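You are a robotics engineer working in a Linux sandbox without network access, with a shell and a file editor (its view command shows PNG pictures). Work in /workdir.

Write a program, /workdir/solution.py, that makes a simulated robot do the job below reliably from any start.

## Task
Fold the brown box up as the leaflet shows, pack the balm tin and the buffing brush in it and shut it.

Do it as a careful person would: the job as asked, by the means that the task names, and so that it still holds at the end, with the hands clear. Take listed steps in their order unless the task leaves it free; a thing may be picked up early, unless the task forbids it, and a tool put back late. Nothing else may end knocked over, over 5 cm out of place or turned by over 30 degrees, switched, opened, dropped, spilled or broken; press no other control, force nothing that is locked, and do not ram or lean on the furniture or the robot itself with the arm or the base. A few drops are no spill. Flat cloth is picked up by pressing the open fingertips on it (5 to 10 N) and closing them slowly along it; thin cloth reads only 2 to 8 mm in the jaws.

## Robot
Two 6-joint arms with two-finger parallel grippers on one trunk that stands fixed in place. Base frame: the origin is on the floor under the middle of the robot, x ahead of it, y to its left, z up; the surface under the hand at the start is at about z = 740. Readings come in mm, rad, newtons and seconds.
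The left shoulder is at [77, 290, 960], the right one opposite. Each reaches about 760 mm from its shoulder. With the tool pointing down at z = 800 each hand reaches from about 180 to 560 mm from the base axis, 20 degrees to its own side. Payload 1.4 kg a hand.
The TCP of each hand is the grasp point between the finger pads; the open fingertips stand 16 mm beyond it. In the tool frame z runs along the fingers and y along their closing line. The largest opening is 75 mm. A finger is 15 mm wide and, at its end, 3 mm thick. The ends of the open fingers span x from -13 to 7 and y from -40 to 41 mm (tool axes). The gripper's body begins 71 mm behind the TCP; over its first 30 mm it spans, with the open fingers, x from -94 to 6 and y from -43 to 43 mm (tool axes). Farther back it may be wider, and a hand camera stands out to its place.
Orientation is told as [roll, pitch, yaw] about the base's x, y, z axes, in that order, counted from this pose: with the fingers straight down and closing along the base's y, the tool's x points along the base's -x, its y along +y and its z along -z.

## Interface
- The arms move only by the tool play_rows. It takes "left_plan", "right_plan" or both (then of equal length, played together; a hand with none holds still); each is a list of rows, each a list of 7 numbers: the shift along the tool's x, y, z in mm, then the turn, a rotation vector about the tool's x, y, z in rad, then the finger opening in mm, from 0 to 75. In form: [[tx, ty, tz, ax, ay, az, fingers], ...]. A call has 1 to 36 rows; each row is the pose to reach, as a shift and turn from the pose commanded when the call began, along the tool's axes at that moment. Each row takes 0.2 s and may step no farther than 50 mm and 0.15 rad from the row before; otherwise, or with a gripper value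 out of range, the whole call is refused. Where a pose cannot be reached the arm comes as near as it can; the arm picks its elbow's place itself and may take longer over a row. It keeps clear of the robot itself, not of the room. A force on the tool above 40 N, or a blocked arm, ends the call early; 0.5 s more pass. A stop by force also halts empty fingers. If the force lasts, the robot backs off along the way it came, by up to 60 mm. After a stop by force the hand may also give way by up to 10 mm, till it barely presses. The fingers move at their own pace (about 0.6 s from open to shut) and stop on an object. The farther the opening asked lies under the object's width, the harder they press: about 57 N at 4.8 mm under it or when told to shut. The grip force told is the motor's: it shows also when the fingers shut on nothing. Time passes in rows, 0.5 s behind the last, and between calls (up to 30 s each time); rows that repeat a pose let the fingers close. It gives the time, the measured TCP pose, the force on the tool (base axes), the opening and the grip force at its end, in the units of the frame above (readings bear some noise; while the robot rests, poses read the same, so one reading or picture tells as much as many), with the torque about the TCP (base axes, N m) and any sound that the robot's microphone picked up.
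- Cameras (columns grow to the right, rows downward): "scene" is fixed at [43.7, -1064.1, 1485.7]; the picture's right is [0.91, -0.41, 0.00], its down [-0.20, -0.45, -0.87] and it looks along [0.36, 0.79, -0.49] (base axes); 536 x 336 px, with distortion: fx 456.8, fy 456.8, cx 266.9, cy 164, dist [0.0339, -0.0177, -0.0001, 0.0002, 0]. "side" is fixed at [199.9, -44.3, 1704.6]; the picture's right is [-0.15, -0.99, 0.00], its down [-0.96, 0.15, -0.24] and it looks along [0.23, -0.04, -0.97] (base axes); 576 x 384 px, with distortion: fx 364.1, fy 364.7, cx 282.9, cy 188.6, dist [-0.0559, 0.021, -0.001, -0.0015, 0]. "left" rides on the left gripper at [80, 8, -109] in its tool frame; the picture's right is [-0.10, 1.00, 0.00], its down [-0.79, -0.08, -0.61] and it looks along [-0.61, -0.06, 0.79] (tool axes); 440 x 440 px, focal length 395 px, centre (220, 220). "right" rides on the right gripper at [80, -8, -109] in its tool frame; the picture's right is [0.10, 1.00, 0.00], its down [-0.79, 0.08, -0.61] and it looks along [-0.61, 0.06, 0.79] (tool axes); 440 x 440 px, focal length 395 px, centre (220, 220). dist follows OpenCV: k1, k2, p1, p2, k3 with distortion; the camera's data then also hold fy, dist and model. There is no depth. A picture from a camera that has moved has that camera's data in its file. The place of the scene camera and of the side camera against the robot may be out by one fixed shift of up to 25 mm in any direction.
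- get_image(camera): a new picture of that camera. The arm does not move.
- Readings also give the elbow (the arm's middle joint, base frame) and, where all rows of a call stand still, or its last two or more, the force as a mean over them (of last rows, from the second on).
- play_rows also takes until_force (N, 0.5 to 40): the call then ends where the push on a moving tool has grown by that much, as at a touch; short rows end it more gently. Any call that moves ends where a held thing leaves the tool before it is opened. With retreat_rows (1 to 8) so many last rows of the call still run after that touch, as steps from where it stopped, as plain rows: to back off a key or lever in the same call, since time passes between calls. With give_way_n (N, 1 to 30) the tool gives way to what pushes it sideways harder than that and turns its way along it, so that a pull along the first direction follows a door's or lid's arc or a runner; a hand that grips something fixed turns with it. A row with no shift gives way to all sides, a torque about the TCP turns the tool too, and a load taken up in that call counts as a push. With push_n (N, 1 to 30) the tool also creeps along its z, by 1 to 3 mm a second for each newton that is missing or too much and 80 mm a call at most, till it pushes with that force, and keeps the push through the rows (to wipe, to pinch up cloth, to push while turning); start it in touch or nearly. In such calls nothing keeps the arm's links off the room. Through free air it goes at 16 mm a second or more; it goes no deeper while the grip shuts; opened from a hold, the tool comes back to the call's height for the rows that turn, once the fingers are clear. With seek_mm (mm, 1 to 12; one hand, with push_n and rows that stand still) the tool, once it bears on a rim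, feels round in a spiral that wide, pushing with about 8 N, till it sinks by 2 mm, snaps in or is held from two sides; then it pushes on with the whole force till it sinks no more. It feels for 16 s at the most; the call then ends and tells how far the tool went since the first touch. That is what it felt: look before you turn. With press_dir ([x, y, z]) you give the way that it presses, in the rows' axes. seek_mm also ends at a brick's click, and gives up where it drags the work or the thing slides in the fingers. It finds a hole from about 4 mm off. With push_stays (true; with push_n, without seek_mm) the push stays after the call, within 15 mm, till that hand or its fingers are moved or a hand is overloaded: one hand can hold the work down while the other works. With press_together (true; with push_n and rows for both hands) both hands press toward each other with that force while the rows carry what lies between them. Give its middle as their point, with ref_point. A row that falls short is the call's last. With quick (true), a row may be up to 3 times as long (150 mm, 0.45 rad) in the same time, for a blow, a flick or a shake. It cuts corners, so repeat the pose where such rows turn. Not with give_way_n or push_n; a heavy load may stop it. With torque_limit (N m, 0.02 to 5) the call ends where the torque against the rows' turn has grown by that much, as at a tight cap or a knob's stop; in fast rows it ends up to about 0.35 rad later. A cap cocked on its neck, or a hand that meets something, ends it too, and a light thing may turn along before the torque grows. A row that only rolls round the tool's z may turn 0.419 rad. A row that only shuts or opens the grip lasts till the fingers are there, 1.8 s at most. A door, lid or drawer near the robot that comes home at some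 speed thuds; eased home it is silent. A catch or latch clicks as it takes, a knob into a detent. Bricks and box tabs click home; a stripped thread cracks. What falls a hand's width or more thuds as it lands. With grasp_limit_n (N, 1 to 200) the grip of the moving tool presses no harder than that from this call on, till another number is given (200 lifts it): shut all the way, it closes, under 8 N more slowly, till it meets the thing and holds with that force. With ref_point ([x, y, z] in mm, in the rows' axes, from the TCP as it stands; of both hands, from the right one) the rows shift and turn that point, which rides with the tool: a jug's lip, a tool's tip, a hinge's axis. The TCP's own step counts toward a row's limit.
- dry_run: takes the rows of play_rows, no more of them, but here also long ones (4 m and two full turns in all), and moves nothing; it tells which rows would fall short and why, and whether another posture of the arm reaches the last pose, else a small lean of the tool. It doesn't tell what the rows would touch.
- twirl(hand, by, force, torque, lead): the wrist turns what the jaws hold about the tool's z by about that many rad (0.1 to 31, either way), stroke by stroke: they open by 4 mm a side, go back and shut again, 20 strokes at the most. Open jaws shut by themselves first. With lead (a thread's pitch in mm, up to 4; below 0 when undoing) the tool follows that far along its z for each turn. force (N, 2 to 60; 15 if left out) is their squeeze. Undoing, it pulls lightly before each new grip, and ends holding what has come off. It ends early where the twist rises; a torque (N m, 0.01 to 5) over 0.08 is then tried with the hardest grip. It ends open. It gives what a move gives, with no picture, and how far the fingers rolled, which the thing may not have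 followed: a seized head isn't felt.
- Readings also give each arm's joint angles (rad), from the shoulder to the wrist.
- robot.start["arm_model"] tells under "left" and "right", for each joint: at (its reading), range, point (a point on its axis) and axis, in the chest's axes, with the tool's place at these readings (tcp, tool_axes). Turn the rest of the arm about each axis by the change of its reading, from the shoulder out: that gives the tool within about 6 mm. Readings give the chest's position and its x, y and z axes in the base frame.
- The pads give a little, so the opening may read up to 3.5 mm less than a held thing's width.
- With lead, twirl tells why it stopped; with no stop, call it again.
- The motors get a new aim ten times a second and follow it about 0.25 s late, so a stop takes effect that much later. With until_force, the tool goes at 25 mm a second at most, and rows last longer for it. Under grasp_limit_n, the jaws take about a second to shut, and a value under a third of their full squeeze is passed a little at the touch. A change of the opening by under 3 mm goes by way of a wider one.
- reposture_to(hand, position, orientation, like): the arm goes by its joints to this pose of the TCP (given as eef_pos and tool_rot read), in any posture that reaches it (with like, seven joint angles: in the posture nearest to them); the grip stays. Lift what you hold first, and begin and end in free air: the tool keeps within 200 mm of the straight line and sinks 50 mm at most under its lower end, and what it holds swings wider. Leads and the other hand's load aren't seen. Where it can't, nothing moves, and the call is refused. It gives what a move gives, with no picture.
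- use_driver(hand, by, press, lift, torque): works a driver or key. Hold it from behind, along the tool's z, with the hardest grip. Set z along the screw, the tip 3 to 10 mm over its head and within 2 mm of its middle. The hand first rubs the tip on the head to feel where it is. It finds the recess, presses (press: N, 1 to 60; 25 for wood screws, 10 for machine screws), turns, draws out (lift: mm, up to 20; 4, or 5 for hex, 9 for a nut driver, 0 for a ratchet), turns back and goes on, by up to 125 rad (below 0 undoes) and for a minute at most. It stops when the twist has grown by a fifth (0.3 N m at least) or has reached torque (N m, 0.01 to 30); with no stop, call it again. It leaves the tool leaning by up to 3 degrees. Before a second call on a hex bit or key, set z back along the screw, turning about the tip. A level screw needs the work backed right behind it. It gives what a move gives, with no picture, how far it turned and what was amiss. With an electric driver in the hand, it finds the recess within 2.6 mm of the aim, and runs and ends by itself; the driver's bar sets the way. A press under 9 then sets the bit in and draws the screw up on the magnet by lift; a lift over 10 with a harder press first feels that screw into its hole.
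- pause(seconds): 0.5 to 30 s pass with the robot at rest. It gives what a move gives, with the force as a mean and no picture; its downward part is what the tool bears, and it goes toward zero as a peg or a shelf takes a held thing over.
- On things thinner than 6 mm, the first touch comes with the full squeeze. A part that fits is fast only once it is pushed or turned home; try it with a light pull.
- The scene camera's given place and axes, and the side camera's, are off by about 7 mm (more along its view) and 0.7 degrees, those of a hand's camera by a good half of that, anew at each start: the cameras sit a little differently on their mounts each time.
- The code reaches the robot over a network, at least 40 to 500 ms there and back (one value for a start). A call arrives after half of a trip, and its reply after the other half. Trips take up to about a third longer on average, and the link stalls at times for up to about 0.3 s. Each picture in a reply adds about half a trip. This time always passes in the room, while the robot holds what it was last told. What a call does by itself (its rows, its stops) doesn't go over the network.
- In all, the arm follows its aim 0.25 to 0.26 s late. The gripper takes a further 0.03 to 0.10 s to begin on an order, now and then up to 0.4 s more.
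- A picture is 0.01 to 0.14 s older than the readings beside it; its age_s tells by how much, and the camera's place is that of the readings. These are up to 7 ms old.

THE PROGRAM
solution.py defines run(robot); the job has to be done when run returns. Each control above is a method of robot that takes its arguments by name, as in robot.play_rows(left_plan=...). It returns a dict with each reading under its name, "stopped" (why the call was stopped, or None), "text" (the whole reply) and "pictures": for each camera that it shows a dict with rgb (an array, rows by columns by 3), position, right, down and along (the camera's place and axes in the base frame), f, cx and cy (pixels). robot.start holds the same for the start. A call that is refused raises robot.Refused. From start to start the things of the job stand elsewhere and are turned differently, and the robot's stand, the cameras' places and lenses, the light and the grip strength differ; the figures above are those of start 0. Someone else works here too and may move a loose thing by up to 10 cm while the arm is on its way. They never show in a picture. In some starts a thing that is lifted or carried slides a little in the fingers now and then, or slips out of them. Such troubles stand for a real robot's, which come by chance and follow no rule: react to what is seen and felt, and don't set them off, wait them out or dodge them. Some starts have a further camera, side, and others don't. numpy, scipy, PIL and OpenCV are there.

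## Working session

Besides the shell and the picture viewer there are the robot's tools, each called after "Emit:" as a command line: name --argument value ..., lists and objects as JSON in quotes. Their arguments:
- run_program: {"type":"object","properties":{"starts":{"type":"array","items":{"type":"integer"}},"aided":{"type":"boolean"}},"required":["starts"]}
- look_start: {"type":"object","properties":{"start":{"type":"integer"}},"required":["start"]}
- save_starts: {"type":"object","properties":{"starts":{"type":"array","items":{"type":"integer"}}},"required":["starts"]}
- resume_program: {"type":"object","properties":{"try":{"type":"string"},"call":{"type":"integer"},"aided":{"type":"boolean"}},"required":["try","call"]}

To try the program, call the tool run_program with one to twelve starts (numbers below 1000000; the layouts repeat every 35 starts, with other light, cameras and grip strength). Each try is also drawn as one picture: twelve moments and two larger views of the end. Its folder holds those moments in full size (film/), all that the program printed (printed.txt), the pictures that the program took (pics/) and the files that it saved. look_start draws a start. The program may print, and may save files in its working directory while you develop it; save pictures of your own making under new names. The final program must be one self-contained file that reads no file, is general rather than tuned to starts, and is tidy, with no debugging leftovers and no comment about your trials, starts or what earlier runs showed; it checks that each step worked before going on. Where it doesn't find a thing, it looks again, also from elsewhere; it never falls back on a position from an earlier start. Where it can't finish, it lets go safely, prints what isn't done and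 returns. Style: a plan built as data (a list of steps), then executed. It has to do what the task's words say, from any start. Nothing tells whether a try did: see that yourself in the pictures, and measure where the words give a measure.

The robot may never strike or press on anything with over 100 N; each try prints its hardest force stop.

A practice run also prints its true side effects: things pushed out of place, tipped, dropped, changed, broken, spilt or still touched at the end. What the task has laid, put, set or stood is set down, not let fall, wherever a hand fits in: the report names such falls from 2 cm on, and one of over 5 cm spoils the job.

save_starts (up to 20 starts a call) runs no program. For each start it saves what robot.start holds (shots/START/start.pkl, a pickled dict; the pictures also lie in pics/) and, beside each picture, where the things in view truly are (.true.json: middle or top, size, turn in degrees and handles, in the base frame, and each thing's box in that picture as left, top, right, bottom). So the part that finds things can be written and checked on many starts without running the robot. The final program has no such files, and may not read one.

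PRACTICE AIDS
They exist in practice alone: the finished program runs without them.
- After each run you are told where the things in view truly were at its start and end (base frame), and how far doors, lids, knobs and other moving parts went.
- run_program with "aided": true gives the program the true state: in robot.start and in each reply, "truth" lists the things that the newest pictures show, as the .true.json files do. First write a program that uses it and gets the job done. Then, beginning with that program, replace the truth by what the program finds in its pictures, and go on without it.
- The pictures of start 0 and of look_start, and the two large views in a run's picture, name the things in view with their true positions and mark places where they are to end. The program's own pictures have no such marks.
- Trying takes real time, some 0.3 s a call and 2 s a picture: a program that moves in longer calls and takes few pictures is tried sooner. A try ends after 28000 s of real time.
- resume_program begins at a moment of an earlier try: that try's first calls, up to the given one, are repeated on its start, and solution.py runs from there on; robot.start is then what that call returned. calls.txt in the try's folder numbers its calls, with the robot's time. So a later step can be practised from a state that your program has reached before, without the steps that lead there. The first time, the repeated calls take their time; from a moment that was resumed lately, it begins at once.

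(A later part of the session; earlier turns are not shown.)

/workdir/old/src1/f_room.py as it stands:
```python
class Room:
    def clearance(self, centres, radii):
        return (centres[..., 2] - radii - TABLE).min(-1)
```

```bash
cd /workdir; cat src/e_moves.py src/f_room.py src/g_plan.py
```

```text
# ---------------------------------------------------------------- how the fingers meet the card

PITCHES = (0, 12, -12, 25, -25, 38, -38)
FLIPS = (1, -1)
LID_HELD = 57.          # degrees: the wings are in the box by then, and the flap still well above it
SLOPES = (35, 46, 57)   # degrees, of a hand that takes a low panel; a flatter one would meet the table


def rest_after(angle):
    """Where a crease springs back to, once it has been held at this angle for some seconds."""
    return .63 * angle - 5


def lowest_corner(axes, gap):
    """Height of the lowest corner of the fingers' ends above their middle."""
    return -5.2 * abs(axes[2, 0]) - (gap / 2 + 3) * abs(axes[2, 1])


def leaning(degrees, azimuth):
    """The rotation that leans an upright hand so far."""
    return turn(about(2, np.radians(azimuth)) @ EY * np.radians(degrees))


def across_box(pitch, flip, tilt=0.):
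    """Fingers that close along the box's y, pitched along the creases and tilted to point towards the lid."""
    return about(0, np.radians(tilt)) @ about(1, np.radians(pitch)) @ tool_axes(-UP, flip * EY)


class Pinch:
    """One finger stands on the card beside the crease; the other squeezes the panel's edge and rolls it up."""

    def __init__(self, name, pitch, flip, along):
        panel = PANELS[name]
        extra = 3.4 if name == 'inner wall' else 0.
        self.out, self.length = panel.outward, panel.length + extra
        self.hinge = panel.hinge - extra * self.out + along * panel.along
        self.level = turn(self.out * np.radians(pitch)) @ tool_axes(-UP, flip * self.out)
        self.roll_axis = panel.along
        self.top = 60. if extra else 52.

    def way(self, anchor, gap, roll, opening):
        """The inner finger stands so far inside the crease, and the closing line rises by roll."""
        spin = turn(self.roll_axis * np.radians(roll))
        half = spin @ self.out * gap / 2
        foot = self.hinge - anchor * self.out + UP * (CARD / 2 - lowest_corner(self.level, 0))
        return Way(foot + half + 3 * UP * max(0., cos_sin(roll)[1]), spin @ self.level, opening, offset=-half)

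    def start(self, angle):
        """Open, with the outer finger just beyond the panel's edge."""
        way = self.way(75 - self.length * cos_sin(angle)[0] - 7, 75, -2.6, 75)
        way.offset = 0 * UP
        return way

    def rolled(self, anchor, angle, begun_at=0.):
        c, s = cos_sin(angle)
        out, up = self.length * c + 1.5 * s + anchor, self.length * s - 1.5 * c - 1.5
        depth = max(0., self.length * cos_sin(begun_at)[1] - 2)
        gap = np.sqrt(max(out ** 2 + up ** 2 - depth ** 2, 1.))
        return self.way(anchor, gap, np.degrees(np.arctan2(up, out) - np.arctan2(depth, gap)), 0)


class Grip:
    """The fingers take a panel by its free edge. On a low panel they come in steeper, with one finger along the
    table, and turn the panel into line as they shut."""

    DEPTH = 14.

    def __init__(self, box, name, pitch, flip, along=0., slope=0.):
        self.name, self.panel, self.edge, self.slope = name, PANELS[name], PANELS[name].outward, slope
        self.level = about(2, np.radians(pitch)) @ tool_axes(-self.edge, flip * UP)
        self.depth = self.DEPTH
        if slope:
            axes = turn(self.panel.along * np.radians(slope)) @ self.level
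            under = self.panel.length * cos_sin(box.bend(name))[1] + lowest_corner(axes, 0) - 1
            self.depth = min(under / cos_sin(slope)[1], self.DEPTH + 2)
        self.spot = self.panel.hinge + (self.panel.length - self.depth) * self.edge + along * self.panel.along
        self.cost = (abs(pitch) * .006 + abs(along) * .004 + max(slope - SLOPES[0], 0) * .012
                     + max(self.DEPTH - 2 - self.depth, 0) * .05)

    def way(self, box, angle=None, gap=0., off=1.5):
        """On the panel, or so far off its edge, with the panel as it is or at the angle."""
        box = box if angle is None else box.bent(creases(self.name, angle))
        rotation, shift = box.folds()[self.name]
        return Way(rotation @ (self.spot + off * self.edge) + shift, rotation @ self.level, gap)

    def lowest(self, box):
        return max(self.slope, box.bend(self.name)) if self.slope else box.bend(self.name)

    def open_ways(self, box):
        """Before the edge, close to it, and astride the panel."""
        angle = self.lowest(box)
        c, s = cos_sin(angle - box.bend(self.name))
        gap = max(26, round(2 * self.panel.length * s + CARD + 2))
        way = functools.partial(self.way, box, angle, gap)
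        sunk = self.panel.length * (c - 1)
        aside = min(max(self.panel.length * s + 10 - gap / 2, 0) / max(cos_sin(angle)[1], .5), 12) * self.edge
        return [way(sunk + 40).moved(aside), way(sunk + self.depth / 2 + 2 + 15 * (not s)).moved(aside), way(sunk)]


def edge_grips(box, name, pitches, alongs):
    slopes = [0] + [slope for slope in SLOPES if slope > box.bend(name) + 1]
    return [Grip(box, name, *how) for how in itertools.product(pitches, FLIPS, alongs, slopes[-len(SLOPES):])]


class EarGrip(Grip):
    """The fingers come down on an ear's upper edge."""

    def __init__(self, box, name, pitch, flip):
        super().__init__(box, name, pitch, flip)
        self.edge = PANELS[self.panel.parent].outward
        self.spot = self.panel.hinge + 32 * self.panel.outward + 3 * self.edge
        self.level = about(2, np.radians(pitch)) @ tool_axes(-self.edge, flip * UP)


def pressing_ways(spots, height, tilts=(0, 25, 42, 52)):
    """Shut fingers that stand on the spots, leaning and rolled every way; each with its lean in degrees."""
    for tilt in tilts:
        for azimuth, roll in itertools.product(range(0, 360, 45) if tilt else [0], range(0, 360, 90)):
            axes = leaning(tilt, azimuth) @ about(2, np.radians(roll)) @ HAND_DOWN
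            for x, y in spots:
                yield Way(vec(x, y, height - lowest_corner(axes, 0)), axes, 0.), tilt


def fork(finger, axes, gap, side, force=0 * UP):
    """Fingers that close across the box, with one of them at a point and the other to this side of it in y."""
    across = axes[:, 1] * np.sign(axes[1, 1]) * side
    return Way(finger + gap / 2 * across - UP * lowest_corner(axes, -6), axes, gap, force)


def outside_of(box, name, along, reach, off=0.):
    """A point so far off the outside of a panel, and so far from its crease."""
    panel = PANELS[name]
    return box.point(name, vec(along, panel.hinge[1], -off) + reach * panel.outward)


def roll_over_ways(box, pitch, flip, along):
    """The leading finger scoops the inner wall up. The other then stands the front wall up from outside, and stays
    against it while the leading one carries the inner wall over and down to the floor."""
    front_now, bend_now = box.bend('front wall'), box.bend('inner wall')
    scooping = across_box(pitch, flip, 45)
    ways = [fork(vec(along, y, 2), scooping, 0., -1) for y in (-174, -153)]
    least = 0
    for front, bend, behind in ((12, 18, None), (32, 30, None), (54, 38, 38), (72, 44, 30), (88, 52, 12),
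                                (88, 72, 1), (88, 92, -1), (88, 115, -1), (88, 135, -1)):
        if front > front_now + 5:
            least = min(bend_now + .5 * (front - front_now), 135)
        bend = max(bend, least)
        top = min(.7 * bend, 96)
        shape = box.bent({'front wall': front, 'wall top': top, 'inner wall': bend - top})
        finger = outside_of(shape, 'inner wall', along, 28)
        tilt = min(45, np.interp(front + bend, (140, 160, 180, 203, 223), (45, 40, 28, 16, 8)) + (88 - front) * .8)
        c, s = cos_sin(front)
        within = (finger - PANELS['front wall'].hinge) @ vec(0, s, c) + CARD
        gap = 0. if behind is None else min(within / cos_sin(tilt + front - 90)[0] + behind, 70.)
        ways.append(fork(finger, across_box(pitch, flip, tilt), gap, -1, -UP * np.interp(bend, (60, 110), (0, 4))))
    return ways + [fork(vec(along, -47, z), across_box(pitch, flip), 27., -1, -3 * UP) for z in (15, 8)]


def blended(ways):
    """More waypoints between these, so that the opening changes in step with the rest; by 3 mm at the least."""
    fine = ways[:1]
    for a, b in zip(ways, ways[1:]):
        count, spin = max(int(abs(b.gap - a.gap) / 3.2), 1), turn_vector(b.axes @ a.axes.T)
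        fine += [Way(a.tip + (b.tip - a.tip) * t, turn(spin * t) @ a.axes, a.gap + (b.gap - a.gap) * t,
                     a.force + (b.force - a.force) * t) for t in np.arange(1, count + 1) / count]
    return fine


def on_front_wall(tilt, flip, along, pitch=0., gap=75.):
    """Both fingers stand on top of the double wall; the hand leans away from the lid by tilt."""
    axes = about(0, np.radians(tilt)) @ about(1, np.radians(pitch)) @ tool_axes(-UP, flip * EX)
    return Way(vec(along, -67 + tilt / 16, BOX_HEIGHT + 1 - lowest_corner(axes, gap)), axes, gap)


def lid_raising_ways(box, axes, along):
    """The leading finger lifts the lid and stands the back wall up. The other then takes over behind the wall."""
    back_now, lid_now = box.bend('back wall'), box.bend('lid')
    fingers = [outside_of(box, 'lid', along, reach, 14) for reach in (158, 112)]
    for finger in fingers:
        finger[2] = max(fingers[1][2], 4 - lowest_corner(axes, 0))
    ways = [Way(finger, axes, 0.) for finger in fingers]
    for back, lid, reach, force in ((45, 8, 112, 1), (58, 15, 92, 1), (68, 22, 68, 2), (76, 28, 50, 3)):
        shape = box.bent({'back wall': max(back, back_now), 'lid': max(lid, lid_now)})
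        ways.append(Way(outside_of(shape, 'lid', along, reach, 3), axes, 0., force * shape.folds()['lid'][0][:, 2]))
    gap = min(75., round(40 / abs(axes[2, 1])))
    reach = gap * abs(axes[1, 1]) - CARD
    holding = vec(along, 71.5 - reach, BOX_HEIGHT + reach * np.tan(np.radians(90 - LID_HELD)))
    return ways + [fork(finger, axes, opening, 1, -3 * EY) for finger, opening in (
        (vec(along, 56, 84), 0.), (vec(along, 54, 82), 75.), (vec(along, 50, 70), 75.), (holding, gap))]


def tucking_ways(box, pitch, flip, along):
    """One finger takes the lid down, while the other bends the flap in far enough to pass the front wall."""
    ways = []
    for lid, flap, reach, off, tilt, push in (
            (LID_HELD, 0, 26, 12, 0, 0), (LID_HELD + 1, 0, 26, 2, 0, 0), (61, 92, 26, 0, 14, 2),
            (65, 112, 26, 0, 24, 4), (70, 122, 26, 0, 28, 4), (75, 122, 24, 0, 26, 4), (80, 118, 14, 0, 16, 4)):
        shape = box.bent({'back wall': 90, 'lid': lid, 'flap': max(flap, min(box.bend('flap'), 75))})
        finger = outside_of(shape, 'flap', along, reach, off)
        axes = across_box(pitch, flip, tilt)
        normal = -shape.folds()['lid'][0][:, 2]
        gap = (outside_of(shape, 'lid', along, 0, off) - finger) @ normal / (flip * axes[:, 1] @ normal)
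        ways.append(fork(finger, axes, min(gap, 75.), 1, push * EY))
    upright = across_box(pitch, flip)
    return ([ways[0].moved(40 * UP)] + ways
            + [fork(vec(along, -34, z), upright, 52., -1, -push * UP) for z, push in ((60, 1), (BOX_HEIGHT, 5))])


# ---------------------------------------------------------------- the room

CELL = 10.
CELLS = grid(np.arange(0, 1100, CELL), np.arange(-1000, 900, CELL))
LOW_THINGS, TALL_THINGS = 35., 330.


def distance_map(mask):
    """Distance in mm from the marked cells; below zero within them."""
    if not mask.any():
        return np.full(mask.shape, 1000.)
    return np.where(mask, .5 - ndimage.distance_transform_edt(mask), ndimage.distance_transform_edt(~mask) - .5) * CELL


def look_up(table, points):
    index = np.moveaxis((points[..., :2] - CELLS[0, 0]) / CELL, -1, 0)
    return ndimage.map_coordinates(table, index, order=1, mode='nearest')


class Room:
    """Where the table's top is, and what stands on it."""

    def __init__(self, top, low, tall):
        self.top, self.low, self.tall = top, low, tall
        self.from_top, self.from_low, self.from_tall = map(distance_map, (top, low, tall))

    def with_items(self, items):
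        low = self.low.copy()
        for item in items:
            own = item.to_own(np.dstack([CELLS, 0 * CELLS[..., 0]]))
            low |= inside(item.outline(), own, CELL / 2)
        return Room(self.top, low, self.tall)

    def on_top(self, points):
        """How far within the table's edges."""
        return -look_up(self.from_top, points)

    def clearance(self, centres, radii):
        height = centres[..., 2] - TABLE
        rooms = [np.hypot(np.maximum(look_up(distances, centres), 0), np.maximum(height - top, 0))
                 for distances, top in ((self.from_low, LOW_THINGS), (self.from_tall, TALL_THINGS))]
        return (np.minimum(*rooms) - radii).min(-1)

    def fit(self, box, places):
        """By how many mm the box at these places keeps on the table and off other things."""
        cloud = box.cloud()
        cloud = cloud[np.argsort(-cloud[:, 2])]
        cloud = cloud[np.unique(np.round(cloud[:, :2] / 24), axis=0, return_index=True)[1]]
        fit = self.on_top(on_places(places, grid([-65, 65], [-45, 45, 95], [0.]))).min((1, 2, 3))
        near = fit > -40
        points = on_places(places[near], cloud)
        front = np.where(cloud[:, 2] > 15, SLAB_FRONT + 12, 115.)
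        fit[near] = np.minimum.reduce([fit[near], look_up(self.from_low, points).min(-1) - 18,
                                       look_up(self.from_tall, points).min(-1) - 26, (points[..., 0] - front).min(-1)])
        return fit


# ---------------------------------------------------------------- choosing hands, postures and the box's place

ENOUGH = .2     # of scores: 0 is at some limit, 1 is well clear of all
HOVER = 50.     # from this height a hand comes down to hold the card


class Move:
    """One way for a hand to do its part: key waypoints, the points that need table under them, and details."""

    def __init__(self, how, keys, cost=0., feet=((0, 0),), limit=1.):
        self.how, self.keys, self.cost, self.limit = how, keys, cost, limit
        self.feet = np.array([vec(*foot[:2], 0) for foot in feet])


def clear_moves(hand, moves, cloud, margin=2.):
    """The moves whose hand keeps off the table and off the points, the fingers' ends aside."""
    tree = cKDTree(np.vstack([cloud[cloud[:, 2] > 2 * CARD], -999 * UP]))
    kept = []
    for move in moves:
        centres, radii = (np.array(part) for part in zip(*(key.balls(hand) for key in move.keys)))
        if ((centres[..., 2] - radii)[:, :-2].min() > margin
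                and (tree.query(centres, distance_upper_bound=60)[0] - radii).min() > margin):
            kept.append(move)
    return kept


class Moves:
    """A hand's moves for one purpose, rated together for many places of the thing they belong to."""

    def __init__(self, arm, moves):
        self.arm, self.hand, self.moves = arm, arm.name, moves
        self.tips = np.array([[key.tip for key in move.keys] for move in moves])
        self.axes = np.array([[key.axes for key in move.keys] for move in moves])
        self.feet = np.array([move.feet for move in moves])
        self.costs, self.limits = np.array([(move.cost, move.limit) for move in moves]).T
        self.gap = max(key.gap for key in moves[0].keys)

    def balls(self):
        balls = tool_balls(self.hand, self.gap)
        return self.tips[:, :, None] + (balls[:, :3] - TIP) @ np.swapaxes(self.axes, -1, -2), balls[:, 3]

    def rate(self, room, places):
        """Scores [place, move] and postures [place, move, key, 6]."""
        tips, axes = on_places(places, self.tips), about(2, places[:, 2, None, None]) @ self.axes
        readings = rough_readings(self.hand, self.arm.cal, tips, axes)
        scores = np.minimum.reduce([(joint_room(readings).min(-1) - .01) / .24,
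                                    np.nan_to_num(readings[..., 2].min(-1) - Q_LOW[2] - .1) / .55,
                                    room.on_top(on_places(places, self.feet)).min(-1) / 25,
                                    np.broadcast_to(self.limits, tips.shape[:2])])
        reached = scores > 0
        q = np.full(readings.shape, np.nan)
        if reached.any():
            q[reached] = solve_tip(self.hand, tips[reached], axes[reached])
            q = np.where(np.isnan(q), readings, q)
            centres, radii, points = arm_balls(self.hand, q[reached], self.gap)
            wrist = (centres[..., :ARM_BALLS, 2] - radii[:ARM_BALLS]).min(-1) - TABLE - 20
            clearance = np.minimum.reduce([body_room(centres, radii, points) + 6, wrist,
                                           room.clearance(centres, radii) - 2])
            scores[reached] = np.minimum(scores[reached], clearance.min(-1) / 25)
        return scores, q


class Choice:
    def __init__(self, score, value, arm=None, move=None, aids=()):
        self.score, self.value, self.arm, self.move, self.aids = score, value, arm, move, aids


class Team:
    """The moves of the working hand and, for each duty of the other, its moves and the keys during which it lasts."""

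    def __init__(self, arm, helper, moves, duties=()):
        self.usable = bool(moves) and all(aids for aids, _ in duties)
        if not self.usable:
            return
        self.work = Moves(arm, moves)
        self.duties = []
        centres, radii = self.work.balls()
        for aids, during in duties:
            aid = Moves(helper, aids)
            aid_centres, aid_radii = aid.balls()
            apart = [np.minimum(mutual_room(aid_centres[:, 0], aid_radii, own.reshape(-1, 3), np.tile(radii, len(own))),
                                mutual_room(aid_centres[:, -1, None], aid_radii, own[[0, -1]], radii).min(1))
                     for own in centres[:, during]]
            self.duties.append((aid, during, self.apart_score(np.array(apart))))

    @staticmethod
    def apart_score(clearance):
        return np.minimum((clearance - 4) / 24, 1)

    def choices(self, room, places, tries):
        """The best choice for each place."""
        scores, q = self.work.rate(room, places)
        best = [Choice(-1., -1.)] * len(places)
        hopeful = np.flatnonzero(scores.max(1) > 0)
        if not len(hopeful):
            return best
        rated = [aid.rate(room, places[hopeful]) for aid, _, _ in self.duties]
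        for row, place in enumerate(hopeful):
            pairs = [np.minimum(apart, aid_scores[row]) for (_, _, apart), (aid_scores, _) in zip(self.duties, rated)]
            values = np.minimum.reduce([scores[place]] + [pair.max(1) for pair in pairs]) - self.work.costs
            for move in np.argsort(-values)[:tries]:
                if values[move] <= max(best[place].value, -.3):
                    break
                score, cost, aids = scores[place, move], self.work.costs[move], []
                for (aid, during, _), pair, (_, aid_q) in zip(self.duties, pairs, rated):
                    few = np.argsort(aid.costs - pair[move])[:3 * tries]
                    own = arm_balls(self.work.hand, q[place, move, during], self.work.gap)
                    others = arm_balls(aid.hand, aid_q[row, few][:, [0, -1], None], aid.gap)
                    apart = np.nan_to_num(mutual_room(*own[:2], *others[:2]), nan=-99)
                    apart = np.minimum(apart[:, 0].min(1), apart[:, 1, [0, -1]].min(1))
                    both = np.minimum(pair[move, few], self.apart_score(apart))
                    pick = np.argmax(both - aid.costs[few])
                    score, cost = min(score, both[pick]), cost + aid.costs[few[pick]]
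                    aids.append(aid.moves[few[pick]])
                if score > 0 and score - cost > best[place].value:
                    best[place] = Choice(score, score - cost, self.work.arm, self.work.moves[move], aids)
        return best


def best_choices(teams, room, places, tries=2):
    options = [[Choice(-1., -1.)] * len(places)] + [team.choices(room, places, tries) for team in teams if team.usable]
    return [max(choices, key=lambda choice: choice.value) for choices in zip(*options)]


class Routes:
    """The cheapest ways to slide the box, grip by grip, from where it is to all places of a lattice."""

    STRIDE, TURNS, REGRIP = 25., 36, 500.

    def __init__(self, room, box, handles):
        self.room, self.box = room, box
        x, y, yaw = box.place
        xs, ys = x + self.STRIDE * np.arange(-20, 21), y + self.STRIDE * np.arange(-36, 37)
        xs, ys = xs[(xs > min(200, x - 1)) & (xs < max(700, x + 1))], ys[abs(ys) < max(500, abs(y) + 1)]
        lattice = grid(xs, ys, yaw + 2 * np.pi * np.arange(self.TURNS) / self.TURNS)
        places = lattice.reshape(-1, 3)
        fit = np.concatenate([room.fit(box, part) for part in np.array_split(places, 20)])
        start = np.argmin(norm(places - box.place))
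        self.least_fit = min(fit[start] - 3, 0)
        free = fit >= self.least_fit
        self.places, self.fit = places[free], fit[free]
        index = np.where(free, np.cumsum(free) - 1, -1)
        self.start, count = index[start], len(self.places)
        index = index.reshape(lattice.shape[:3])
        index = np.pad(index, ((1, 1), (1, 1), (0, 0)), constant_values=-1)
        shifts = list(itertools.product((1, 0, -1), repeat=3))[:13]
        a, b = np.tile(index.ravel(), 13), np.concatenate([np.roll(index, shift, (0, 1, 2)).ravel() for shift in shifts])
        a, b, length = (part[(a >= 0) & (b >= 0)] for part in (a, b, np.repeat(norm(shifts), index.size)))
        length *= self.STRIDE * (1 + np.maximum(15 - self.fit[b], 0) / 8)
        self.layers, edges = [None], [(a[:0], a[:0], length[:0])]
        for arm, move, can_take in handles:
            scores = Moves(arm, [move]).rate(room, self.places)[0][:, 0]
            layer = count * len(self.layers)
            self.layers.append((arm, move))
            both = (scores[a] > ENOUGH) & (scores[b] > ENOUGH)
            edges.append((layer + a[both], layer + b[both], (length * (2 - scores[b]))[both]))
            spots = np.flatnonzero(scores > .5)
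            spots = np.r_[spots[spots != self.start], [self.start] * bool(can_take)].astype(int)
            edges.append((spots, layer + spots, np.full(len(spots), self.REGRIP * (.5 + move.cost))))
        tails, heads, weights = (np.concatenate(part) for part in zip(*edges))
        graph = csr_matrix((weights, (tails, heads)), (count * len(self.layers),) * 2)
        costs, self.previous = dijkstra(graph, False, self.start, return_predecessors=True)
        self.costs = costs[:count]

    def first_leg(self, goal):
        """The arm, the move and the places of the first grip on the way to the goal."""
        nodes = [goal]
        while nodes[0] != self.start:
            nodes.insert(0, self.previous[nodes[0]])
        layers, spots = np.divmod(nodes[1:], len(self.places))
        arm, move = self.layers[layers[0]]
        places = self.places[spots[:np.argmax(layers == 0)]]
        places[:, 2] = self.box.place[2] + np.unwrap(places[:, 2] - self.box.place[2])
        return arm, move, self.straightened(Moves(arm, [move]), places)

    def straightened(self, moves, places):
        for last in range(len(places) - 1, 0, -1):
            line = np.linspace(places[0], places[last], 2 * last + 1)
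            if last == 1 or (self.room.fit(self.box, line).min() >= min(self.room.fit(self.box, places).min(), 10)
                             and moves.rate(self.room, line)[0].min() > 2 * ENOUGH):
                return np.vstack([line[:-1], self.straightened(moves, places[last:])])
        return places
```

```bash
cd /workdir; cat src/i3_job.py src/j_steps.py
```

```text
# ---------------------------------------------------------------- at the box

class Job(Watcher):
    def follow(self, arm, ways, step=30., **options):
        arm.follow([way.on(self.box) for way in ways], step, **options)

    def approach(self, arm, way):
        """Goes to a waypoint just before the box, and sees from there that the box is where it was."""
        self.travel(arm, way.on(self.box))
        self.glance(arm)

    def approach_holding(self, arm, way, holding):
        """As approach, while the other hand holds the card down."""
        self.bring_both(arm, way, holding.moved(HOVER * UP))
        self.other(arm).land(holding.on(self.box), HOLD_FORCE)
        self.glance(arm)

    def close_in(self, arm, grip):
        """From before a panel's edge, grips it."""
        _, near, astride = grip.open_ways(self.box)
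        self.follow(arm, [near.back(6)], step=8)
        arm.settle()
        arm.track([near.on(self.box), astride.on(self.box)], step=6, most=5)
        shut = grip.way(self.box, grip.lowest(self.box))
        self.follow(arm, blended([astride, shut])[::3] + [shut] * 4)
        if abs(arm.gap - CARD) > 2.1:
            raise Trouble(f'the fingers missed the {grip.name}')

    def bend(self, arm, grip, angle):
        now = grip.lowest(self.box)
        self.follow(arm, [grip.way(self.box, a) for a in np.linspace(now, angle, int(abs(angle - now) / 6) + 2)])
        self.box = self.box.bent(creases(grip.name, angle))

    def let_go(self, arm, grip):
        arm.grip(30)
        self.follow(arm, [grip.way(self.box, gap=30., off=40)], step=12)
        arm.settle()

    # ------------------------------------------------------------ bringing the box within reach

    def handles(self, room):
        """The grips by which the box can be slid, each with the way to take it where the box is, if there is one."""
        for name, arm in itertools.product(SIDES, self.arms.values()):
            if self.box.bend(name) < LIFTED:
                continue
            upright = self.box if self.box.bend(name) > 70 else self.box.bent({name: 90})
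            cloud = self.cloud(without=[name])
            for pitch in (0, 22, -22, 42, -42):
                grips = edge_grips(self.box, name, [pitch], [0])
                for alike in grips[:len(grips) // 2], grips[len(grips) // 2:]:
                    keys = alike[0].open_ways(upright)[::2]
                    takes = [move.how for move in clear_moves(
                        arm.name, [Move(grip, grip.open_ways(self.box) + keys) for grip in alike], cloud)
                        if Moves(arm, [move]).rate(room, self.box.place[None])[0].max() > ENOUGH]
                    for move in clear_moves(arm.name, [Move((takes + alike)[0], keys, abs(pitch) * .005)], cloud):
                        yield arm, move, bool(takes)

    def destination(self, routes, room, chains):
        """Of the places that the box can be slid to, a near one that suits a next step, and those after it."""
        spots = np.flatnonzero(np.isfinite(routes.costs) & (routes.fit > min(8, routes.fit.max() - 10)))
        spots = self.dice.permutation(spots[spots != routes.start])[:2400]
        spots = spots[np.argsort(routes.costs[spots])]
        steps = [step for chain in chains for step in chain]
        teams = {step: step.teams(self) for step in steps}
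        merits = np.full(len(spots), -np.inf)
        for first in (chain[0] for chain in chains):
            for part in np.array_split(np.arange(len(spots)), len(spots) // 150 + 1):
                choices = best_choices(teams[first], room, routes.places[spots[part]])
                merits[part] = [choice.value if choice.score > 1.5 * ENOUGH else -np.inf for choice in choices]
                if (merits > .75).sum() > 60:
                    break
            if np.isfinite(merits).any():
                break
        else:
            raise Trouble(f'there is no place on the table from which to {steps[0].title}')
        merits -= routes.costs[spots] / 4000
        few = np.argsort(-merits)[:80]
        for step in steps:
            if step is not first:
                merits[few] += [.4 * max(choice.value, 0)
                                for choice in best_choices(teams[step], room, routes.places[spots[few]])]
        return spots[few[np.argmax(merits[few])]]

    def slide(self, chains):
        """Slides the box, with one grip, towards a place that suits the steps."""
        room = self.room()
        routes = Routes(room, self.box, self.handles(room))
        arm, move, places = routes.first_leg(self.destination(routes, room, chains))
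        grip = move.how
        self.park(self.other(arm))
        self.approach(arm, grip.open_ways(self.box)[0])
        self.close_in(arm, grip)
        resting = self.box.bend(grip.name)
        if resting <= 70:
            self.bend(arm, grip, 90)
        way = grip.way(self.box)
        places[0] = self.box.place
        arm.follow([way.on(self.box.at(place)) for place in places], step=16, carrying=True)
        self.set_box(self.box.at(places[-1]))
        self.let_go(arm, grip)
        self.box = self.box.bent({grip.name: max(resting, rest_after(85))})

    # ------------------------------------------------------------ working through the plan

    def complete(self, chains):
        """Does the chains of steps, each in its own order, and looks after every step."""
        tries = collections.Counter()
        while True:
            pending = [steps for steps in ([step for step in chain if not step.done(self)] for chain in chains)
                       if steps]
            if not pending:
                return
            options = [(best_choices(chain[0].teams(self), self.room(), self.box.place[None], 8)[0], chain[0])
                       for chain in pending]
            choice, step = max(options, key=lambda option: option[0].value)
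            here = choice.score > ENOUGH and (choice.value > step.picky or tries['slide'] > 1)
            tries[step if here else 'slide'] += 1
            if tries[step] > step.tries or tries['slide'] > 8:
                raise Trouble(f'it did not manage to {step.title}')
            try:
                if here:
                    tries['slide'] = 0
                    self.park(self.other(choice.arm))
                    step.run(self, choice.arm, choice.move.how, *(aid.how for aid in choice.aids))
                    self.busy.clear()
                else:
                    self.slide(pending)
                self.failures = 0
            except Trouble as trouble:
                self.failures += 1
                print(f'While about to {step.title}: {trouble}.')
                self.free_hands()
            self.look(step.watched if here else [name for name in SIDES if 0 < self.box.bend(name) <= 70])


# ---------------------------------------------------------------- the steps

LIFTED = 17.        # degrees: from here on a finger fits under a panel
EARS_SPLAY = -13.   # degrees: the blank bends the ears outwards when their side is folded far over
SETTING_TIME = 8.   # seconds that a crease needs to take its set
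BASE_SPOTS = ((0, 0), (50, 35), (-50, 35), (50, -30), (-50, -30), (0, 45))
LID_SPOTS = ((0, 180), (55, 220), (-55, 220))


def holding_moves(job, arm, spots, boxes):
    """Moves that hold the card down on one of the spots, clear of the box in all these shapes."""
    moves = [Move(way, [way, way.moved(HOVER * UP)], tilt * .003, [way.tip])
             for way, tilt in pressing_ways(spots, CARD)]
    return clear_moves(arm.name, moves, np.vstack([job.cloud(box) for box in boxes]), 4.)


class Step:
    """A step tells whether it is done, lists the ways in which the hands can do it, and runs one of them."""

    title, watched = '', ()
    picky = .1      # a choice must be worth this much, or the box is moved first
    tries = 7

    def teams(self, job):
        """After a failure, chance gets a say in which way is tried next."""
        teams = []
        for arm in job.arms.values():
            moves, *duties = self.moves(job, arm)
            for move in moves + [aid for aids, _ in sum(duties, []) for aid in aids]:
                move.cost += job.dice.uniform(0, .3 * job.failures)
            teams.append(Team(arm, job.other(arm), moves, *duties))
        return teams


class Lift(Step):
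    picky = -1.
    tries = 14

    def __init__(self, name, least=LIFTED):
        self.name, self.least = name, least
        self.title, self.watched = f'lift the {name} off the table', tuple(creases(name, 0))

    def done(self, job):
        return job.box.bend(self.name) >= self.least

    def moves(self, job, arm):
        moves = []
        for pitch, flip, along in itertools.product(PITCHES, FLIPS, (0, 20, -20)):
            pinch = Pinch(self.name, pitch, flip, along)
            start, end = pinch.start(0), pinch.rolled(25, pinch.top)
            keys = [start.moved(35 * UP), start, end.moved(gap=60), end.moved(40 * UP, 75)]
            moves.append(Move(pinch, keys, abs(pitch) * .014 + abs(along) * .002,
                              [start.tip + side * 38 * pinch.out for side in (-1, 1)]))
        return clear_moves(arm.name, moves, job.cloud(without=[self.name]), 0.),

    def run(self, job, arm, pinch):
        begun_at = max(job.box.bend(self.name), 0.)
        start = pinch.start(begun_at)
        job.approach(arm, start.moved(35 * UP))
        arm.land(start.on(job.box), HOLD_FORCE)
        arm.grip(0, 2, grasp_limit_n=12, **arm.downward(HOLD_FORCE))
        c, s = cos_sin(begun_at)
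        anchor = arm.gap - pinch.length * c - 1.5 * s
        if anchor < 7:
            raise Trouble(f'the finger missed the edge of the {self.name}')
        slack = start.tip - pinch.way(anchor, arm.gap, -2.6, 0).tip
        job.follow(arm, [pinch.rolled(anchor, angle, begun_at).moved(slack, force=-10 * UP - 2 * pinch.out)
                         for angle in np.arange(begun_at + 2.5, pinch.top + 1, 2.5)],
                   grasp_limit_n=18 if begun_at < 8 else 12, **arm.downward(HOLD_FORCE + 2))
        if arm.gap > pinch.length - 3:
            job.link.wait(SETTING_TIME / 2)
        arm.grip(min(arm.gap + 20, 75.), grasp_limit_n=200)
        arm.rise(40)
        job.box = job.box.bent(creases(self.name, 22))


class Fold(Step):
    """Bends a panel well past upright, so that it springs back to about upright."""

    def __init__(self, name, top, least):
        self.name, self.top, self.least = name, top, least
        self.ears = [ear for ear, panel in PANELS.items() if panel.parent == name and 'ear' in ear]
        self.title, self.watched = f'fold the {name}', (name, *self.ears)

    def done(self, job):
        return job.box.bend(self.name) >= self.least

    def keys(self, box, grip):
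        return (grip.open_ways(box)[::2] + [grip.way(box, a) for a in np.linspace(grip.lowest(box), self.top, 4)[1:]]
                + [grip.way(box, rest_after(self.top), 30., 40)])

    def moves(self, job, arm):
        panel = PANELS[self.name]
        moves = [Move(grip, self.keys(job.box, grip), grip.cost, [panel.hinge, panel.hinge - 80 * panel.outward])
                 for grip in edge_grips(job.box, self.name, PITCHES, (0, 18, -18))]
        return clear_moves(arm.name, moves, job.cloud(without=[self.name])),

    def run(self, job, arm, grip, holding=None):
        if holding:
            job.approach_holding(arm, grip.open_ways(job.box)[0], holding)
        else:
            job.approach(arm, grip.open_ways(job.box)[0])
        job.close_in(arm, grip)
        job.bend(arm, grip, self.top)
        job.link.wait(SETTING_TIME)
        job.bend(arm, grip, rest_after(self.top))
        job.let_go(arm, grip)
        job.box = job.box.bent({ear: EARS_SPLAY for ear in self.ears if job.box.bend(ear) < 20})
        if holding:
            job.other(arm).rise(HOVER)


class FoldEar(Fold):
    def moves(self, job, arm):
        moves = []
        for pitch, flip in itertools.product((0, 14, -14), FLIPS):
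            grip = EarGrip(job.box, self.name, pitch, flip)
            moves.append(Move(grip, self.keys(job.box, grip), abs(pitch) * .015))
        spots = BASE_SPOTS + LID_SPOTS + ((0, 95), (45, -100), (-45, -100))
        return moves, [(holding_moves(job, job.other(arm), spots, [job.box]), slice(None))]


class RollOver(Step):
    title, watched = 'roll the front wall over', ('front wall', 'wall top', 'inner wall')
    ROLLED = {'front wall': 89, 'wall top': 78, 'inner wall': 101}

    def done(self, job):
        return job.box.bend('front wall') > 78 and job.box.bend('inner wall') > 155

    def moves(self, job, arm):
        shapes = [job.box, job.box.bent({'front wall': 88, 'wall top': 60, 'inner wall': 40})]
        moves = []
        for pitch, flip, along in itertools.product(PITCHES[:5], FLIPS, (0, 15, -15)):
            ways = roll_over_ways(job.box, pitch, flip, along)
            keys = [ways[0].moved(35 * UP), *ways[::2], ways[-1].moved(65 * UP)]
            moves.append(Move(ways, keys, abs(pitch) * .008 + abs(along) * .005, [(0, -95)]))
        return moves, [(holding_moves(job, job.other(arm), BASE_SPOTS, shapes), slice(None))]

    def run(self, job, arm, ways, holding):
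        job.approach_holding(arm, ways[0].moved(35 * UP), holding)
        job.follow(arm, [ways[0].moved(10 * UP)], step=10)
        arm.settle()
        arm.track([ways[0].on(job.box)] * 2, 5)
        job.follow(arm, blended(ways), step=6)
        arm.track([ways[-1].on(job.box)] * 2, 4, 5)
        foot = Way(ways[-1].tip * vec(1, 0, 1) - 68 * EY, ways[-1].axes, 6.)
        job.follow(arm, blended([ways[-1], foot]) + [foot] * 3)
        if arm.gap > 12:
            raise Trouble('the inner wall did not go down')
        job.follow(arm, [foot.moved(height * UP, 12.) for height in (1, 3, 13, 13)], step=6)
        job.box = job.box.bent(self.ROLLED)
        arm.grip(7.6, 4)
        arm.grip(7.6, 12, **arm.downward(28))
        arm.unload()
        arm.grip(26)
        arm.rise(80)
        job.other(arm).rise(HOVER)


class ClickTabs(Step):
    title, watched = 'press the tabs home', RollOver.watched

    def done(self, job):
        return job.link.clicks >= 2

    def moves(self, job, arm):
        moves = []
        for tilt, flip, along in itertools.product((0, 12, -12, 25, -25), FLIPS, (0, 8, -8)):
            way = on_front_wall(tilt, flip, along)
            moves.append(Move(way, [way.moved(35 * UP), way], abs(tilt) * .012 + abs(along) * .01,
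                              [(-60, -70), (60, -70)]))
        return moves,

    def run(self, job, arm, way):
        job.approach(arm, way.moved(35 * UP))
        arm.land(way.on(job.box), 20)
        if not self.done(job):
            arm.grip(way.gap, 8, **arm.downward(30))
        arm.rise(50)


class RaiseLid(Step):
    """Creases the back wall by lifting the lid at a wing; a finger then fits under the lid."""

    title, watched = 'raise the lid and the back wall', ('back wall', 'lid')
    TOP = 70.

    def done(self, job):
        return job.box.bend('back wall') >= 22

    def shapes(self, box):
        return [box.bent({'back wall': angle, 'lid': box.bend('lid')})
                for angle in np.linspace(box.bend('back wall'), self.TOP, 13)]

    def moves(self, job, arm):
        shapes, moves = self.shapes(job.box), []
        for name, pitch, flip in itertools.product(WINGS, PITCHES, FLIPS):
            grip = Grip(job.box, name, pitch, flip)
            if clear_moves(arm.name, [Move(grip, grip.open_ways(job.box))], job.cloud(without=[name])):
                keys = grip.open_ways(job.box)[::2] + [grip.way(box) for box in shapes[4::4]]
                moves.append(Move(grip, keys + [grip.way(shapes[7], gap=30., off=40)], 0., [(80, 200), (-80, 200)]))
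        return moves, [(holding_moves(job, job.other(arm), BASE_SPOTS, shapes[::6]), slice(None))]

    def run(self, job, arm, grip, holding):
        job.approach_holding(arm, grip.open_ways(job.box)[0], holding)
        job.close_in(arm, grip)
        shapes = self.shapes(job.box)
        job.follow(arm, [grip.way(box) for box in shapes], step=12)
        job.link.wait(SETTING_TIME)
        rest = [box for box in shapes if box.bend('back wall') >= rest_after(self.TOP) - 4]
        job.follow(arm, [grip.way(box) for box in rest[::-1]], step=12)
        job.box = rest[0]
        job.let_go(arm, grip)
        job.other(arm).rise(HOVER)


class Pack(Step):
    CARRY_HEIGHT = 62.

    def __init__(self, name):
        self.name, self.title = name, f'pack the {name}'

    def done(self, job):
        return job.items[self.name].packed

    @staticmethod
    def grasps(item):
        """Ways to hold the item, in its own axes."""
        for tilt, flip in itertools.product((0, 15, -15, 30, -30, 42, -42, 54, -54), FLIPS):
            axes = across_box(tilt, flip)
            if not item.round or flip == 1:
                yield Way(vec(0, 0, 19) + 10 * axes[:, 2], axes, 75.), tilt

    @staticmethod
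    def picks(job, arm, item, grasp):
        """The score and the turn of the best way to pick the item up. A block turns into line as the fingers shut."""
        turns = np.arange(0, 360, 15) if item.round else vec(0, 12, -12, 24, -24, 34, -34)
        places = item.place + np.outer(np.radians(turns), UP)
        scores = Moves(arm, [Move(None, [grasp.moved(Pack.CARRY_HEIGHT * UP), grasp])]).rate(
            job.room(without=item), places)[0][:, 0]
        card = job.box.to_world(job.cloud())
        centres, radii = grasp.balls(arm.name)
        scores = np.minimum(scores, (cKDTree(card).query(on_places(places, centres))[0] - radii).min(1) / 12)
        best = np.argmax(scores - (0 if item.round else .008 * abs(turns)))
        return scores[best], np.radians(turns[best])

    @staticmethod
    def spots(job, item):
        """Places for the item in the box, with the room that it has there."""
        if item.round:
            places = grid([-36, 36], [-20, -6, 8], np.radians(np.arange(0, 360, 30))).reshape(-1, 3)
        else:
            places = np.array([(x, y, np.radians(yaw + half)) for half in (0, 180) for x, y, yaw in (
                (44, 4, 90), (-44, 4, 90), (38, 4, 75), (-38, 4, 75), (38, 4, 105), (-38, 4, 105), (0, 37, 0))])
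        cloud = job.cloud()
        others = cKDTree(cloud[cloud[:, 2] > 3 * CARD, :2])
        rooms = others.query(on_places(places, np.vstack([item.outline(), item.outline() / 2]))[..., :2])[0].min(1)
        return [(place, room) for place, room in zip(places, rooms) if room > 7]

    def moves(self, job, arm):
        item, moves = job.items[self.name], []
        spots = self.spots(job, item)
        for grasp, tilt in self.grasps(item):
            score = self.picks(job, arm, item, grasp)[0]
            for place, room in spots if score > 0 else ():
                down = grasp.on(item.at(place)).moved((CARD - TABLE) * UP, item.size[1] + 12)
                moves.append(Move((grasp, place, down), [down.moved(self.CARRY_HEIGHT * UP), down],
                                  abs(tilt) * .005 + max(15 - room, 0) * .02, limit=score))
        return clear_moves(arm.name, moves, job.cloud(), 3.),

    def run(self, job, arm, how):
        item, (grasp, place, down) = job.items[self.name], how
        item.place = item.place + UP * self.picks(job, arm, item, grasp)[1]
        job.travel(arm, grasp.moved(self.CARRY_HEIGHT * UP).on(item))
        job.glance_at(arm, item)
        arm.follow([grasp.moved(32 * UP).on(item)], step=15)
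        arm.settle()
        arm.follow([grasp.on(item)], step=8)
        arm.grip(0)
        if abs(arm.gap - item.size[1]) > 6:
            raise Trouble(f'the fingers missed the {item.name}')
        load = (item.cloud() - grasp.tip) @ grasp.axes + TIP
        arm.follow([grasp.moved(self.CARRY_HEIGHT * UP, 0.).on(item)], step=15, carrying=True)
        item.place = None
        job.travel(arm, down.moved(self.CARRY_HEIGHT * UP, 0.).on(job.box), load, carrying=True)
        job.follow(arm, [down.moved(48 * UP, 0.)], step=8, carrying=True)
        arm.settle()
        job.follow(arm, [down.moved(8 * UP, 0.), down.moved(-UP, 0., -3 * UP)], step=6, carrying=True)
        arm.grip(down.gap)
        arm.rise(self.CARRY_HEIGHT)
        item.place = vec(*job.box.to_world(place * vec(1, 1, 0))[:2], job.box.place[2] + place[2])
        item.packed = True


class Shut(Step):
    """One hand holds the front wall down while the other brings the lid over; it then tucks the flap in."""

    title, watched = 'shut the lid', ('back wall', 'lid', 'flap')
    HELD, SHUT = {'back wall': 90, 'lid': LID_HELD}, {'back wall': 88, 'lid': 93, 'flap': 87}

    def done(self, job):
        lid = job.box.bend('back wall') + job.box.bend('lid')
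        return lid > 175 and job.box.bend('flap') > 70

    def moves(self, job, arm):
        moves = []
        for pitch, flip, along, tilt in itertools.product(PITCHES[:5], FLIPS, (0, 25, -25), (32, 42)):
            ways = lid_raising_ways(job.box, across_box(pitch, flip, -tilt), along)
            moves.append(Move(ways, [ways[0].moved(50 * UP), ways[1], ways[3], ways[6], ways[-1]],
                              abs(pitch) * .008 + abs(along) * .004 + (tilt - 32) * .01, [(80, 180), (-80, 180)]))
        holds, tucks = [], []
        for tilt, (pitch, gap) in itertools.product((30, 40), ((0, 75.), (14, 0.), (-14, 0.), (28, 0.), (-28, 0.))):
            way = on_front_wall(tilt, 1, 0, pitch, gap)
            holds.append(Move(way, [way, way.back(HOVER)], bool(pitch) * .1 + abs(pitch) * .005))
        for pitch, flip, along in itertools.product(PITCHES[:5], FLIPS, (0, 15, -15)):
            ways = tucking_ways(job.box, pitch, flip, along)
            tucks.append(Move(ways, [ways[0], ways[2], ways[5], ways[-1]], abs(pitch) * .008 + abs(along) * .004))
        return (clear_moves(arm.name, moves, job.cloud(without=['back wall'])),
                [(holds, slice(None)), (tucks, slice(-1, None))])

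    def run(self, job, arm, ways, holding, tuck):
        helper = job.other(arm)
        job.bring_both(arm, ways[0].moved(50 * UP), holding.back(HOVER))
        job.glance(helper)
        helper.land(holding.on(job.box), 14)
        job.follow(arm, ways[:1], step=12)
        arm.settle()
        job.follow(arm, blended(ways), step=8)
        arm.track([ways[-1].on(job.box)] * 2, 4)
        job.box = job.box.bent(self.HELD)
        helper.unload()
        job.follow(helper, [holding.moved(12 * UP), holding.back(HOVER).moved(-20 * EY)], step=10)
        helper.settle()
        job.approach(helper, tuck[0])
        job.follow(helper, tuck[1:2], step=10)
        helper.settle()
        helper.track([way.on(job.box) for way in tuck[1:-2]], 5, 14)
        job.follow(helper, blended(tuck[-3:]), step=4)
        helper.grip(tuck[-1].gap, 10, **helper.downward(10))
        job.link.wait(3 * SETTING_TIME)
        job.box = job.box.bent(self.SHUT)
        arm.unload()
        job.follow(arm, [ways[-1].moved(15 * EY), ways[-1].moved(vec(0, 30, 70))], step=10)
        arm.settle()
        helper.rise(70)


# The leaflet's order. Each stage holds chains of steps; the chains of one stage may be done in any order.
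PLAN = [
    ('the sides are folded up', [[Lift(name), Fold(name, 150, 80)] for name in SIDES]),
    ('the ears are folded in',
     [[FoldEar(f'{side} front ear', 148, 72)] for side in ('right', 'left')]
     + [[FoldEar(f'{side} back ear', 160, 84)] for side in ('right', 'left')]),
    ('the front wall is rolled over', [[Lift('inner wall', 14), RollOver(), ClickTabs()]]),
    ('the lid\'s wings are folded up', [[Lift(name), Fold(name, 150, 82)] for name in WINGS]),
    ('the lid\'s flap is folded up', [[Lift('flap'), Fold('flap', 115, 58), RaiseLid()]]),
    ('the tin and the brush are packed', [[Pack('tin'), Pack('brush')]]),
    ('the lid is shut', [[Shut()]])]
```

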